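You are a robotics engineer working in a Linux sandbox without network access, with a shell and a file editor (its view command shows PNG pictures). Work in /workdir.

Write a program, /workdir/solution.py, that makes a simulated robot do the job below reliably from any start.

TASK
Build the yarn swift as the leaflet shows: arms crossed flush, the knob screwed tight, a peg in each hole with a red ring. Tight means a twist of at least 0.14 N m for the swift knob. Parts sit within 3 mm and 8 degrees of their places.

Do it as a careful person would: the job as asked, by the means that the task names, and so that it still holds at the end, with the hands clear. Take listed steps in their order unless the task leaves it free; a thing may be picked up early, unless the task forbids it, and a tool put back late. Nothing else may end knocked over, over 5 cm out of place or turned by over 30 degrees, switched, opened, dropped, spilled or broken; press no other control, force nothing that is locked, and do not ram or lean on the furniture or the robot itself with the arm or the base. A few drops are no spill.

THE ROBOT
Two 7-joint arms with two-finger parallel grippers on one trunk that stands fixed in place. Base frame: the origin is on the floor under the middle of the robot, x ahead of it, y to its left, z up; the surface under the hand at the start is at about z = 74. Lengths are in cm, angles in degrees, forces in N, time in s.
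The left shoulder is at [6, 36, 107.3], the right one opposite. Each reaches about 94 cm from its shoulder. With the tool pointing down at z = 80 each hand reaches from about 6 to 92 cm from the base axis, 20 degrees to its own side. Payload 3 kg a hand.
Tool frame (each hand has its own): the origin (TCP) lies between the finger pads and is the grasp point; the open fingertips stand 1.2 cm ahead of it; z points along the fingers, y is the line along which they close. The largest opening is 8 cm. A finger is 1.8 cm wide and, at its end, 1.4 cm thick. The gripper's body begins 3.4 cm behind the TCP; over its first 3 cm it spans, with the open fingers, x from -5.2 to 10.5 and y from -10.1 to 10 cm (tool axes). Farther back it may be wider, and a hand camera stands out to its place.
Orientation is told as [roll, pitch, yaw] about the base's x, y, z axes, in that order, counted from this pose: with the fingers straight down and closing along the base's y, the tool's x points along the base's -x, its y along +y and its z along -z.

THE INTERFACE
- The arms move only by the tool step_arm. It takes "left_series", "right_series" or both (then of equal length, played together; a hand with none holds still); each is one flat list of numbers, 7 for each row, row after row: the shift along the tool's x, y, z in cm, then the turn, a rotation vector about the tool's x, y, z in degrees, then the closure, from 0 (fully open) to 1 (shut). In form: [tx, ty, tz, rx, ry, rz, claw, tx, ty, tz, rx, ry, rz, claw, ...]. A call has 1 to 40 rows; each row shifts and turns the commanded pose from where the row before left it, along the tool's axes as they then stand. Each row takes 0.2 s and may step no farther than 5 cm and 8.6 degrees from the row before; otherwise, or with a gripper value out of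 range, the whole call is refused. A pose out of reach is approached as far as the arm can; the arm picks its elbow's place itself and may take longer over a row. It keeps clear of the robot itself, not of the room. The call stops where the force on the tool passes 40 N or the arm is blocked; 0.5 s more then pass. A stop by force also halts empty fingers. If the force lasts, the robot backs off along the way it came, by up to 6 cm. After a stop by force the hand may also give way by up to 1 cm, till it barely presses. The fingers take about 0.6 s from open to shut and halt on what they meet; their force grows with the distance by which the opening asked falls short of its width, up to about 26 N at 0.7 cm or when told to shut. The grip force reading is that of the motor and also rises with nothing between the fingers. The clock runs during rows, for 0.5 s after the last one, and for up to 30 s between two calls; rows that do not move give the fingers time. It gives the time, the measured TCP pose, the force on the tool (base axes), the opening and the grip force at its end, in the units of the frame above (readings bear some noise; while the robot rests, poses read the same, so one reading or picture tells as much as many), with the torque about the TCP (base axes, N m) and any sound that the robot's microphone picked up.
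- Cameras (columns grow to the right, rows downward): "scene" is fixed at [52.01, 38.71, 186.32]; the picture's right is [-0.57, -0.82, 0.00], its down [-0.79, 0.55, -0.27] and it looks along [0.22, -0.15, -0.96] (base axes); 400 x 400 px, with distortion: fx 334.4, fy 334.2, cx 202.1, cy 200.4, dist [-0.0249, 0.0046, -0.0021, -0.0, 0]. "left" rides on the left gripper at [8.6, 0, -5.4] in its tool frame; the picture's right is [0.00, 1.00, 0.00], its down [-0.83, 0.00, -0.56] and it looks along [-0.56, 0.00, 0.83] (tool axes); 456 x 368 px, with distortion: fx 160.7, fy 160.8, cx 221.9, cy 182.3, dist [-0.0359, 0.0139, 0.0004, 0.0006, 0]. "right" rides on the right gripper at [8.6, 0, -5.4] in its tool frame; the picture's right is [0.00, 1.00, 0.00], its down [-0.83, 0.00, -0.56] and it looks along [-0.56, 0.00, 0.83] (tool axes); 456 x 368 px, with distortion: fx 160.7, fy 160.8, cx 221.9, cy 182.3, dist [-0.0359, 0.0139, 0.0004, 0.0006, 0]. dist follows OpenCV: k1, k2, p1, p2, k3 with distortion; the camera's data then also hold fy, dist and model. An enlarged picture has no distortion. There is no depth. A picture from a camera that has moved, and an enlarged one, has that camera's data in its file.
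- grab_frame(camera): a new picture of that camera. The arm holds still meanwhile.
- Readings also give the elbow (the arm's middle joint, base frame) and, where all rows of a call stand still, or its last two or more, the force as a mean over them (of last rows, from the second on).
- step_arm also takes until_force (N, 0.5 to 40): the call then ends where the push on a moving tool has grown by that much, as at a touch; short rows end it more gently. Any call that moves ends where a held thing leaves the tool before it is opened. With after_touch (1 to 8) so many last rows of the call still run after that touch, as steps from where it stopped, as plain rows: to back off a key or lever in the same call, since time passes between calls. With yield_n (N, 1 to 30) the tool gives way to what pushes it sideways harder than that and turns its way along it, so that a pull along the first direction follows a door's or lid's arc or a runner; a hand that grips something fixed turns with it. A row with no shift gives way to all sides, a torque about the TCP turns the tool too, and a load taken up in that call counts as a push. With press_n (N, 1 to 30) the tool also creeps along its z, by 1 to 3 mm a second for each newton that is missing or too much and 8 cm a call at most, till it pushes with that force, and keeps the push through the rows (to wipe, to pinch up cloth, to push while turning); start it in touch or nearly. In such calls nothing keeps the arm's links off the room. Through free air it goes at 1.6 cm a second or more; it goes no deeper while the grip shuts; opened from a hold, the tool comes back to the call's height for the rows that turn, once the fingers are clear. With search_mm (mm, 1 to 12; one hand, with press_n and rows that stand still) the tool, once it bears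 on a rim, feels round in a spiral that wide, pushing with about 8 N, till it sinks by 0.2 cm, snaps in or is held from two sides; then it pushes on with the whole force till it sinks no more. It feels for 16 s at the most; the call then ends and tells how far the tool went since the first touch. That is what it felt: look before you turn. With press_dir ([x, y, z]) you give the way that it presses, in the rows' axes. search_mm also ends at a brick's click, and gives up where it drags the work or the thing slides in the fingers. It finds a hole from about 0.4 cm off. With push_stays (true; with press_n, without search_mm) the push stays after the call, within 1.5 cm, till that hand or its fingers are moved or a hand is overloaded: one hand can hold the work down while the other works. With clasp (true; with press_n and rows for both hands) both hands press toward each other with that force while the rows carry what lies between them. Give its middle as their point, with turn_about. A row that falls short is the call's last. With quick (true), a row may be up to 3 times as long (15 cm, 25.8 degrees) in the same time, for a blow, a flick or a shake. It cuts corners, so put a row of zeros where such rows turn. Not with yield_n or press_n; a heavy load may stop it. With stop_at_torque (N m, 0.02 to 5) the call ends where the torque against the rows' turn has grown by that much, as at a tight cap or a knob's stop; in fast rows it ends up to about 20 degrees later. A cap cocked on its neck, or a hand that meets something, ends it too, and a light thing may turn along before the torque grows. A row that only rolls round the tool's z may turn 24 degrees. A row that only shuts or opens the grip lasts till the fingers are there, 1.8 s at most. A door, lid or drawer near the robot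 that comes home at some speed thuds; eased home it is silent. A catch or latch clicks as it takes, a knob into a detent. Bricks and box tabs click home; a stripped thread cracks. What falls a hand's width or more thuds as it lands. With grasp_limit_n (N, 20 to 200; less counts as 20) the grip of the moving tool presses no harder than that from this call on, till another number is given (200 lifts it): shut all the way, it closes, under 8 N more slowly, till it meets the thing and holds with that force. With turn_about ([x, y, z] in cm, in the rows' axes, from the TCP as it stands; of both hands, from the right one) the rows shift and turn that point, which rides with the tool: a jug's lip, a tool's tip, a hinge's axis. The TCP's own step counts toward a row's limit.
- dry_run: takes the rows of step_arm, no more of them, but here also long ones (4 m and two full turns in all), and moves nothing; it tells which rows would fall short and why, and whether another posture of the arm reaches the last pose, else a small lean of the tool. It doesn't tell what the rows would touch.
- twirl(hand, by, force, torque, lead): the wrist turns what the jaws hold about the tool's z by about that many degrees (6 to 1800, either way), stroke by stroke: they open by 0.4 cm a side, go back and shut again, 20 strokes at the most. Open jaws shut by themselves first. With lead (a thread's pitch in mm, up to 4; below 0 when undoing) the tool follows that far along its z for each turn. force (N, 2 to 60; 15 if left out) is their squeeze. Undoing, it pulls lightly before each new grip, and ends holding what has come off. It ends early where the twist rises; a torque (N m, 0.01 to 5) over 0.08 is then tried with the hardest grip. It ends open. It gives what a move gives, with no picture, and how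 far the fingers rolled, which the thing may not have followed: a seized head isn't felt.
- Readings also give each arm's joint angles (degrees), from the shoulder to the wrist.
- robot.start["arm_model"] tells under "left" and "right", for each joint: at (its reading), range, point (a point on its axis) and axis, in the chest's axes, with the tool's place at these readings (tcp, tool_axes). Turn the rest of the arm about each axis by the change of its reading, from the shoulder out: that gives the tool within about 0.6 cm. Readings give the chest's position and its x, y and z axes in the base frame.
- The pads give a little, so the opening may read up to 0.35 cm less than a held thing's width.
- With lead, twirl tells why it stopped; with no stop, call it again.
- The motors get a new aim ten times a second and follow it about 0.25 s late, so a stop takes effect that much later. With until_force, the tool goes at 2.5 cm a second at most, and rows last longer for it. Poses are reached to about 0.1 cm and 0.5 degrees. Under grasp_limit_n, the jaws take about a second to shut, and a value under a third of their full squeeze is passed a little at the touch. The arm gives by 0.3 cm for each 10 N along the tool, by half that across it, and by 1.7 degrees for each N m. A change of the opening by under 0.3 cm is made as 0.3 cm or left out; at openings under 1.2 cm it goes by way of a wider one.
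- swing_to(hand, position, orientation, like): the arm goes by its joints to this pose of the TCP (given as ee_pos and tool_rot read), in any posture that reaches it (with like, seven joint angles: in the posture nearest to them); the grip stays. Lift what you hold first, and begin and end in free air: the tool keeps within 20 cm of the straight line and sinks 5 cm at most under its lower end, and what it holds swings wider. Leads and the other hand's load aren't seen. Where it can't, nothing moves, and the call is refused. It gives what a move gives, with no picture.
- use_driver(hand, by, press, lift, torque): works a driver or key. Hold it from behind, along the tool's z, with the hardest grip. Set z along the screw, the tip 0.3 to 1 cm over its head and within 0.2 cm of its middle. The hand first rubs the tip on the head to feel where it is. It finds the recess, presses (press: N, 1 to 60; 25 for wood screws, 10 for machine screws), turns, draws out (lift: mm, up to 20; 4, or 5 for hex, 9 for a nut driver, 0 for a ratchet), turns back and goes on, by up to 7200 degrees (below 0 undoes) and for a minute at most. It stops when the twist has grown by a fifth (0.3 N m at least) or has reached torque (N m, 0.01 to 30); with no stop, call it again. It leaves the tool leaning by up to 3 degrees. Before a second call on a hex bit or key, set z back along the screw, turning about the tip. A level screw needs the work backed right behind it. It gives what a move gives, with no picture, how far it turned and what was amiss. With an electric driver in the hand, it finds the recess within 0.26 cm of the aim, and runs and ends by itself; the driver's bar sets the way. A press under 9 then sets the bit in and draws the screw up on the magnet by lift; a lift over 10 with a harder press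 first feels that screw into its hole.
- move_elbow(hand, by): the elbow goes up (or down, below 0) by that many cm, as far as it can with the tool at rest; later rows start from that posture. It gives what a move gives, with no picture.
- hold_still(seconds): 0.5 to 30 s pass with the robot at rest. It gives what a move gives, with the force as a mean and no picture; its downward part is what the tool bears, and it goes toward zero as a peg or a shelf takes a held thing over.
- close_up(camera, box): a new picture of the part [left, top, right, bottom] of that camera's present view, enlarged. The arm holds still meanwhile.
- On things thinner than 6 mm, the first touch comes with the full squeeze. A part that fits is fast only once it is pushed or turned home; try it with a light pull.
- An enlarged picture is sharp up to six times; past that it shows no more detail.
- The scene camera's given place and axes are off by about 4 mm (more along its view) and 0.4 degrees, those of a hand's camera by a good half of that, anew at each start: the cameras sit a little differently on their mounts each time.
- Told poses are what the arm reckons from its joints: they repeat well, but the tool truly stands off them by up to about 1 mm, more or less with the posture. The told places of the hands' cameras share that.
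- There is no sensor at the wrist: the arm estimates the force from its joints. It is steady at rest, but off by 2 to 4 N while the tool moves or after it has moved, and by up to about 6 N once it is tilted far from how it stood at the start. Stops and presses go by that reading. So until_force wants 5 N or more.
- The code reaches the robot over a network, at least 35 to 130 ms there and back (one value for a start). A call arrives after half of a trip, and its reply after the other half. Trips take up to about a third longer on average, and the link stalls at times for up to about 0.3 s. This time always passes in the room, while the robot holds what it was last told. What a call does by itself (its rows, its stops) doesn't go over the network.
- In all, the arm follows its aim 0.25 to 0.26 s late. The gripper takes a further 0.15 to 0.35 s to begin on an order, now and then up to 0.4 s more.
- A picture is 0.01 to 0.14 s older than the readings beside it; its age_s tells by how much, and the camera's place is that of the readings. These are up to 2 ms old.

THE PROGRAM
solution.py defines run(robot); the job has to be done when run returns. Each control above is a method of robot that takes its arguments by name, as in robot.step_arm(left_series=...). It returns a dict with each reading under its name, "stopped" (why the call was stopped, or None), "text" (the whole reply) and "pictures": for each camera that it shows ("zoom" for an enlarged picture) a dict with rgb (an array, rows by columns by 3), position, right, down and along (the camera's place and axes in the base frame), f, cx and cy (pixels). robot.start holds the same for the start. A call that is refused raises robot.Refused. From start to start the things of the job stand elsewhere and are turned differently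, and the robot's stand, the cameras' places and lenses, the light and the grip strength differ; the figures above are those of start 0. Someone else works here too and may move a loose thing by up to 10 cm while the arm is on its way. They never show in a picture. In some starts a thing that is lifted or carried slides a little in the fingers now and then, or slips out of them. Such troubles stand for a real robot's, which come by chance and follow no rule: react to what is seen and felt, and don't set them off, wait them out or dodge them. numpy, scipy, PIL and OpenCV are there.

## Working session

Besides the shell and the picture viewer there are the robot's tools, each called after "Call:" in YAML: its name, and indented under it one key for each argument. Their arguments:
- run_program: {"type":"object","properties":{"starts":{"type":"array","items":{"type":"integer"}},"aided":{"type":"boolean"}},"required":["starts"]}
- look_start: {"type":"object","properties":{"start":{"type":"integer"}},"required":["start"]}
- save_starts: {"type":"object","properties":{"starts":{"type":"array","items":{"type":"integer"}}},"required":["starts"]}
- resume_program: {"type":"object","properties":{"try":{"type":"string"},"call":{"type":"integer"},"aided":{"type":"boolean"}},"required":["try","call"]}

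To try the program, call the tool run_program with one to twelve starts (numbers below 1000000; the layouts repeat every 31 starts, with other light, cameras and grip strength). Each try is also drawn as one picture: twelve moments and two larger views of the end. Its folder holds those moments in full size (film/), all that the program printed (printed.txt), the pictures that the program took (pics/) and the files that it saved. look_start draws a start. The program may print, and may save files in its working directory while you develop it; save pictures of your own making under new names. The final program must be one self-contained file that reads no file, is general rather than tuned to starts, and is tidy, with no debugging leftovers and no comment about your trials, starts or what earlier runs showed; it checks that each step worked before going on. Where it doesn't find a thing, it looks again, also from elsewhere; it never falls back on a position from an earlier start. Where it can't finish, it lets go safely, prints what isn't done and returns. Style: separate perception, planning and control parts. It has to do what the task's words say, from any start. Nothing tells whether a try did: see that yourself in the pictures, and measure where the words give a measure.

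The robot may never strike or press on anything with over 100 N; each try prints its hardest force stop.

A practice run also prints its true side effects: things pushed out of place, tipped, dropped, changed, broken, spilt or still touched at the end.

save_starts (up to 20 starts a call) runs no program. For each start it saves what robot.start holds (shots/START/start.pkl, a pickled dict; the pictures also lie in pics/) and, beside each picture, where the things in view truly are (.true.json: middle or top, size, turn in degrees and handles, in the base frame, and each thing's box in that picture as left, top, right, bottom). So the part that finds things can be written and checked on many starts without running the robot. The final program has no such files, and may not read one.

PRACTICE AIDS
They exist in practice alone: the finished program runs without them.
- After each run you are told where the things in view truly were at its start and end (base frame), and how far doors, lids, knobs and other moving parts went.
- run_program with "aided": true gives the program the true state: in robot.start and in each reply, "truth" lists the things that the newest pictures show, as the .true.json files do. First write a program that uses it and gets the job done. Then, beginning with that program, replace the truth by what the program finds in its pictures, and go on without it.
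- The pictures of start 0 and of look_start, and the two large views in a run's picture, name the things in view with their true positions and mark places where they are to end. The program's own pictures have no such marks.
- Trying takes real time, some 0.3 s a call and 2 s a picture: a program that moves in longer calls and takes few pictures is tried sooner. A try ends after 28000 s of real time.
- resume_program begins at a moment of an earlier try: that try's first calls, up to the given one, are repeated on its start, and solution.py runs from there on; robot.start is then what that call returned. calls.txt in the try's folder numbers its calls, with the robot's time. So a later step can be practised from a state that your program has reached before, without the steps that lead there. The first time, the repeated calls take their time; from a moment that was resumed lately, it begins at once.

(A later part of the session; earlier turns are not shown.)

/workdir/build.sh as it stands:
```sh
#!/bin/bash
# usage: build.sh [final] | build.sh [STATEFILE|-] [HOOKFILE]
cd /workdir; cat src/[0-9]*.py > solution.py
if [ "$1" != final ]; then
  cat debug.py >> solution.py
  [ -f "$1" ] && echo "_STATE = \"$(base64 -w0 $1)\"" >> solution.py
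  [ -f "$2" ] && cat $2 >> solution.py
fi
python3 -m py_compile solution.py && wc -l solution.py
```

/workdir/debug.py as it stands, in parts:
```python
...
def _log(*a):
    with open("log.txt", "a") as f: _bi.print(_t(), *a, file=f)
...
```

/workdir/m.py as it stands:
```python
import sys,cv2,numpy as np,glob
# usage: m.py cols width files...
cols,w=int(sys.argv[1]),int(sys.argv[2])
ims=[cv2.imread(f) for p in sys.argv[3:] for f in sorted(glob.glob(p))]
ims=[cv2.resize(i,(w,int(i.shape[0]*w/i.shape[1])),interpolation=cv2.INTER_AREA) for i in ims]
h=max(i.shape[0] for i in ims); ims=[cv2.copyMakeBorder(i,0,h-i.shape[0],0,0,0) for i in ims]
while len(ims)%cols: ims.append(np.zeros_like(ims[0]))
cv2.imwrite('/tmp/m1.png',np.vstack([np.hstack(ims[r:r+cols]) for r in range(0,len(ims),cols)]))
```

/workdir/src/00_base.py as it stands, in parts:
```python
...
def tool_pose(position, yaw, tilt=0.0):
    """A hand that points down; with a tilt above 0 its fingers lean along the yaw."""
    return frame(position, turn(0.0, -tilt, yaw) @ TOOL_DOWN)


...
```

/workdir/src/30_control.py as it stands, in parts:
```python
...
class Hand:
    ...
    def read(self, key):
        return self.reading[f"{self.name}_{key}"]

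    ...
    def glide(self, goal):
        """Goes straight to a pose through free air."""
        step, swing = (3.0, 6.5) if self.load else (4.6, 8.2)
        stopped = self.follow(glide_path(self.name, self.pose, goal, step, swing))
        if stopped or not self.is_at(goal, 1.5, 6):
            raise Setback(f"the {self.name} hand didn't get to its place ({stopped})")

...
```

```bash
cd /workdir && grep ZZ runs/034*/log.txt | cut -c18-170
```

```text
zero      0.001  0.014 -0.040 |  0.00 -0.10  0.00 | tip -0.01  0.01 [11.3, 41.1, 27.6, 73.1, -19.1, 70.2, -2.3]
zero      0.008  0.021 -0.050 |  0.00 -0.10  0.00 | tip -0.01  0.02 [11.3, 41.1, 27.6, 73.1, -19.1, 70.2, -2.3]
zero      0.001  0.014 -0.040 |  0.00 -0.10  0.00 | tip -0.01  0.01 [11.3, 41.1, 27.6, 73.1, -19.1, 70.2, -2.3]
z+.4      0.008  0.036  0.390 |  0.00 -0.10  0.00 | tip -0.01  0.04 [11.3, 41.3, 27.5, 73.4, -19.1, 69.7, -2.2]
z+.4     -0.013  0.046  0.730 |  0.00 -0.10  0.00 | tip -0.03  0.05 [11.3, 41.4, 27.4, 73.7, -19.2, 69.3, -2.2]
z+.4     -0.013  0.061  1.110 |  0.00 -0.10  0.00 | tip -0.03  0.06 [11.3, 41.6, 27.3, 74.0, -19.3, 68.9, -2.1]
z+.4     -0.007  0.055  1.580 |  0.00 -0.10  0.00 | tip -0.02  0.06 [11.4, 41.8, 27.2, 74.3, -19.4, 68.4, -2.1]
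z+.4     -0.015  0.050  2.000 |  0.00 -0.10  0.00 | tip -0.03  0.05 [11.4, 42.0, 27.1, 74.5, -19.5, 67.9, -2.0]
z+.4      0.014  0.078  2.380 |  0.00 -0.10  0.00 | tip -0.00  0.08 [11.4, 42.2, 27.1, 74.9, -19.5, 67.5, -1.9]
z-.4     -0.014  0.064  1.990 |  0.00 -0.10  0.00 | tip -0.03  0.06 [11.4, 41.9, 27.1, 74.6, -19.4, 67.9, -2.0]
z-.4      0.007  0.055  1.590 |  0.00 -0.10  0.00 | tip -0.01  0.05 [11.4, 41.7, 27.1, 74.3, -19.3, 68.3, -2.1]
y+0.03   -0.007 -0.007  0.000 |  0.00  0.00  0.00 | tip -0.01 -0.01 [11.4, 41.7, 27.1, 74.3, -19.3, 68.3, -2.1]
y+0.03    0.046  0.054  0.020 |  0.00  0.00  0.00 | tip  0.05  0.05 [11.4, 41.6, 27.2, 74.7, -19.3, 68.2, -2.0]
y+0.03    0.045  0.040 -0.000 |  0.00  0.00  0.00 | tip  0.04  0.04 [11.4, 41.6, 27.2, 74.6, -19.3, 68.2, -2.0]
y+0.03   -0.036  0.115  0.020 |  0.00  0.00  0.00 | tip -0.04  0.12 [11.5, 41.7, 27.1, 74.3, -19.3, 68.3, -2.0]
y-0.03   -0.036  0.115  0.030 |  0.00  0.00  0.00 | tip -0.04  0.12 [11.5, 41.7, 27.1, 74.4, -19.3, 68.3, -2.0]
y-0.03   -0.036  0.115  0.030 |  0.00  0.00  0.00 | tip -0.04  0.12 [11.5, 41.7, 27.1, 74.4, -19.3, 68.3, -2.0]
y-0.03    0.060  0.067  0.010 |  0.00  0.00  0.00 | tip  0.06  0.07 [11.4, 41.6, 27.2, 74.6, -19.3, 68.2, -2.0]
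y-0.03    0.020 -0.022 -0.010 |  0.00  0.00  0.00 | tip  0.02 -0.02 [11.4, 41.7, 27.1, 74.3, -19.3, 68.3, -2.1]
x+0.05    0.007  0.007 -0.000 |  0.00  0.00  0.00 | tip  0.01  0.01 [11.4, 41.7, 27.1, 74.3, -19.3, 68.3, -2.1]
x+0.05    0.137  0.042  0.030 |  0.00  0.00  0.00 | tip  0.14  0.04 [11.2, 41.4, 27.2, 74.9, -19.2, 68.1, -2.1]
x+0.05    0.144  0.035  0.010 |  0.00  0.00  0.00 | tip  0.14  0.03 [11.2, 41.4, 27.2, 74.9, -19.2, 68.1, -2.1]
x-0.05    0.144  0.035  0.010 |  0.00  0.00  0.00 | tip  0.14  0.03 [11.2, 41.4, 27.2, 74.9, -19.2, 68.1, -2.1]
x-0.05   -0.028  0.002 -0.010 |  0.00  0.00  0.00 | tip -0.03  0.00 [11.4, 41.7, 27.1, 74.4, -19.3, 68.3, -2.1]
x-0.05    0.007  0.007 -0.020 |  0.00  0.00  0.00 | tip  0.01  0.01 [11.3, 41.6, 27.1, 74.5, -19.2, 68.3, -2.1]
rx+0.20   0.000  0.000  0.000 |  0.00  0.00  0.00 | tip -0.00  0.00 [11.3, 41.6, 27.1, 74.5, -19.2, 68.3, -2.1]
rx+0.20   0.000  0.000  0.000 |  0.00  0.00  0.00 | tip -0.00  0.00 [11.3, 41.6, 27.1, 74.5, -19.2, 68.3, -2.1]
rx+0.20   0.000  0.000  0.000 |  0.00  0.00  0.00 | tip -0.00  0.00 [11.3, 41.6, 27.1, 74.5, -19.2, 68.3, -2.1]
rx+0.20   0.001  0.014 -0.010 |  0.70  0.10 -0.00 | tip  0.01 -0.08 [11.7, 41.5, 26.8, 74.6, -19.8, 68.3, -1.8]
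rx-0.20   0.001  0.014 -0.010 |  0.70  0.10 -0.00 | tip  0.01 -0.08 [11.7, 41.5, 26.8, 74.6, -19.8, 68.3, -1.8]
rx-0.20  -0.071  0.004 -0.040 |  0.20 -0.00 -0.00 | tip -0.07 -0.02 [11.6, 41.7, 27.0, 74.2, -19.4, 68.4, -2.1]
rx-0.20  -0.051 -0.018  0.000 |  0.30  0.00 -0.00 | tip -0.05 -0.06 [11.6, 41.7, 27.0, 74.3, -19.4, 68.4, -2.1]
rx-0.20  -0.040 -0.076 -0.020 | -0.40 -0.10  0.00 | tip -0.05 -0.02 [11.2, 41.8, 27.2, 74.2, -18.9, 68.4, -2.4]
yz+0.03  -0.008  0.099  0.200 |  0.20  0.00 -0.10 | tip -0.01  0.07 [11.4, 41.9, 27.1, 74.4, -19.1, 68.1, -2.3]
yz-0.03  -0.015  0.106  0.420 |  0.20  0.10 -0.10 | tip -0.00  0.08 [11.4, 42.0, 27.1, 74.5, -19.2, 67.9, -2.2]
yz+0.03  -0.027  0.134  0.651 |  0.20  0.10 -0.10 | tip -0.01  0.11 [11.4, 42.1, 27.0, 74.7, -19.2, 67.7, -2.2]
yz+0.03  -0.006  0.111  0.850 |  0.20  0.10 -0.10 | tip  0.01  0.08 [11.4, 42.2, 27.0, 74.8, -19.3, 67.4, -2.2]
yz-0.03  -0.019  0.139  1.031 |  0.20  0.10 -0.10 | tip -0.00  0.11 [11.4, 42.3, 26.9, 74.9, -19.3, 67.2, -2.1]
yz-0.03  -0.006  0.109  1.240 |  0.20  0.00 -0.10 | tip -0.01  0.08 [11.4, 42.4, 26.9, 75.1, -19.3, 67.0, -2.1]
```

```bash
cd /workdir && cat > h3.py <<'EOF'
def _hook(job):
    hand = job.hands["right"]; robot = job.robot
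    def show(tag):
        _log("ZZ %-8s" % tag, hand.read("ee_pos"), hand.read("tool_rot"), hand.read("joint angles"), hand.read("elbow"))
    hand.glide(tool_pose((69.5, 1, 100), 42)); show("glide")
    for by in (3, 20, 20):
        hand.reading = robot.move_elbow(hand="right", by=by); show("elbow %d" % by)
    _log(hand.reading["text"][:300])
    hand.glide(tool_pose((60, -62, 102), -20)); show("park")
    hand.reading = robot.move_elbow(hand="right", by=20); show("elbow")
    for k in range(3):
        hand.glide(tool_pose((58, -5, 103), 60)); show("work")
        hand.glide(tool_pose((76, -15, 95), -60)); show("work")
        hand.glide(tool_pose((60, -62, 102), -20)); show("park")
    hand.reading = robot.swing_to(hand="right", position=[60, -62, 102], orientation=[0, 0, -20], like=[-25, 15, 0, 105, 0, 60, 0]); show("swing")
    hand.reading = robot.move_elbow(hand="right", by=-8); show("elbow-8")
    hand.reading = robot.swing_to(hand="right", position=[60, -62, 102], orientation=[0, 0, -20], like=[-25, 15, 0, 105, 0, 60, 0]); show("swing")
    hand = job.hands["left"]
    hand.glide(tool_pose((55, 72, 102), 30)); show("park")
    return True
_HOOK = _hook
EOF
./build.sh - h3.py; ls shots | head -40 | tr '\n' ' '; python3 m.py 6 260 $(ls -d shots/*/pics/*scene.png | head -24)
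```

```text
2497 solution.py
0 1 10 11 12 13 14 15 16 17 18 19 2 20 21 22 23 24 25 26 27 28 29 3 30 4 5 6 7 8 9 
```

Call:
run_program:
  starts: [4]
  aided: true

```text
start 4: the program ran to its end; ended at 56 s after 19 calls; force stops 0; side effects: none; picture: runs/035_start4/film.png
truly, at the start (base frame, cm): swift foot middle [74.1, 10.9, 78.2], turned -155.0 degrees; bearing ring middle [83.7, -5.4, 74.5], turned -36.0 degrees; lower swift arm middle [75.3, 34.3, 75.0], turned 176.0 degrees; upper swift arm middle [83.9, 48.5, 75.0], turned 165.0 degrees; skein peg middle [76.0, -6.0, 79.9], turned -90.0 degrees; skein peg middle [76.0, -11.0, 79.9], turned -90.0 degrees; skein peg middle [76.0, -16.0, 79.9], turned -90.0 degrees; skein peg middle [76.0, -21.0, 79.9], turned -90.0 degrees; swift knob middle [64.5, -24.8, 75.3], turned -157.0 degrees
truly, at the end (base frame, cm): swift foot middle [74.1, 10.9, 78.2], turned -155.0 degrees; bearing ring middle [83.7, -5.4, 74.5], turned -36.0 degrees; lower swift arm middle [75.3, 34.3, 75.0], turned 176.0 degrees; upper swift arm middle [83.9, 48.5, 75.0], turned 165.0 degrees; skein peg middle [76.0, -6.0, 79.9], turned -90.0 degrees; skein peg middle [76.0, -11.0, 79.9], turned -90.0 degrees; skein peg middle [76.0, -16.0, 79.9], turned -90.0 degrees; skein peg middle [76.0, -21.0, 79.9], turned -90.0 degrees; swift knob middle [64.5, -24.8, 75.3], turned -157.0 degrees
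```

```bash
cd /workdir && cut -c1-170 runs/035*/log.txt
```

```text
[   1    4.4] ZZ glide    [69.54, 0.96, 99.93] [0.1, 0.0, 42.0] [11.2, 41.1, 27.7, 73.1, -18.9, 70.2, -2.7] [31.1, -27.12, 126.3]
[   2    5.5] ZZ elbow 3  [69.53, 0.97, 99.99] [0.1, -0.1, 42.0] [17.2, 39.3, 18.6, 73.5, -12.4, 69.1, -5.8] [30.1, -25.8, 126.79]
[   3    6.5] ZZ elbow 20 [69.52, 0.98, 99.98] [0.1, -0.1, 42.0] [17.2, 39.3, 18.6, 73.5, -12.4, 69.1, -5.8] [30.1, -25.8, 126.79]
[   4    7.4] ZZ elbow 20 [69.53, 0.98, 99.98] [0.1, -0.1, 42.0] [17.2, 39.3, 18.6, 73.5, -12.4, 69.1, -5.8] [30.1, -25.8, 126.79]
[   4    7.4] time_s: 7.4
left_ee_pos: [59.04, 26.17, 103.65]
left_tool_rot: [0.1, 0.0, 0.0]
left_contact_force: [0.7, -1.7, 1.4]
left_wrist_torque: [0.46, 0.0, -0.06]
left_width: 8.01
left_gripper_force: 0.0
left_joint angles: [7.0, 0.7, 3.6, 123.0, -0.1, 56.3, 10.6]
left_elbow: [14.49, 34.41, 138.82]
right_ee_p
[   5   11.2] ZZ park     [59.93, -61.99, 102.16] [0.0, 0.0, -19.9] [-19.4, 11.4, -6.7, 111.4, 1.5, 57.3, -6.9] [19.1, -41.6, 136.69]
[   6   12.2] ZZ elbow    [59.95, -61.96, 102.17] [-0.1, -0.1, -19.9] [-19.3, 11.4, -6.7, 111.4, 1.4, 57.2, -6.8] [19.1, -41.6, 136.69]
[   7   15.8] ZZ work     [58.12, -4.95, 103.01] [0.1, 0.3, 60.0] [11.2, 13.1, 21.0, 108.6, -5.5, 59.5, -25.6] [19.81, -30.29, 136.3]
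[   8   20.0] ZZ work     [75.99, -15.03, 94.98] [0.1, 0.0, -59.9] [17.7, 39.5, -1.4, 78.6, 1.0, 61.9, 76.1] [31.3, -28.11, 126.47]
[   9   23.2] ZZ park     [59.81, -61.97, 101.91] [0.4, 0.0, -20.2] [-15.5, 11.5, -10.8, 111.8, 3.0, 57.0, -7.7] [19.31, -41.3, 136.7]
[  10   26.9] ZZ work     [57.95, -4.93, 102.74] [-0.1, 0.3, 60.3] [14.5, 12.7, 17.6, 109.2, -4.7, 59.0, -26.2] [19.6, -29.88, 136.41]
[  11   30.9] ZZ work     [75.95, -15.11, 95.06] [0.1, -0.1, -60.2] [19.6, 39.4, -4.0, 78.7, 2.8, 61.9, 75.4] [31.09, -27.7, 126.49]
[  12   34.2] ZZ park     [59.94, -62.06, 101.87] [0.1, 0.0, -20.1] [-13.2, 11.9, -13.3, 111.5, 3.4, 56.9, -7.9] [19.5, -41.08, 136.6]
[  13   37.8] ZZ work     [58.02, -4.89, 102.9] [0.3, 0.1, 59.9] [16.3, 12.6, 15.5, 108.9, -3.6, 59.1, -26.6] [19.5, -29.81, 136.4]
[  14   41.8] ZZ work     [76.09, -15.02, 95.19] [0.1, -0.3, -59.8] [20.8, 39.7, -5.5, 78.1, 3.7, 62.3, 74.6] [31.1, -27.29, 126.4]
[  15   45.2] ZZ park     [59.92, -62.04, 101.93] [0.0, -0.1, -20.1] [-11.7, 11.8, -14.9, 111.6, 3.6, 56.9, -8.1] [19.51, -41.0, 136.6]
[  16   46.3] ZZ swing    [60.02, -61.99, 101.98] [0.1, -0.1, -20.1] [-21.7, 11.6, -4.3, 111.4, 1.1, 57.0, -6.4] [19.1, -41.88, 136.58]
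[  17   48.9] ZZ elbow-8  [60.03, -61.97, 102.02] [0.1, -0.1, -20.0] [42.8, 46.4, -84.0, 108.0, 48.9, 73.4, -36.6] [28.8, -26.12, 128.49]
[  18   52.2] ZZ swing    [60.03, -62.02, 101.98] [0.3, 0.0, -20.0] [-22.1, 11.6, -3.9, 111.2, 1.3, 57.2, -6.6] [19.21, -42.02, 136.59]
[  19   55.6] ZZ park     [55.03, 71.99, 101.96] [-0.2, 0.0, 30.0] [-18.4, 13.7, -19.2, 109.2, 5.5, 57.9, -10.0] [19.51, 43.29, 136.11]
[  19   55.6] end
```

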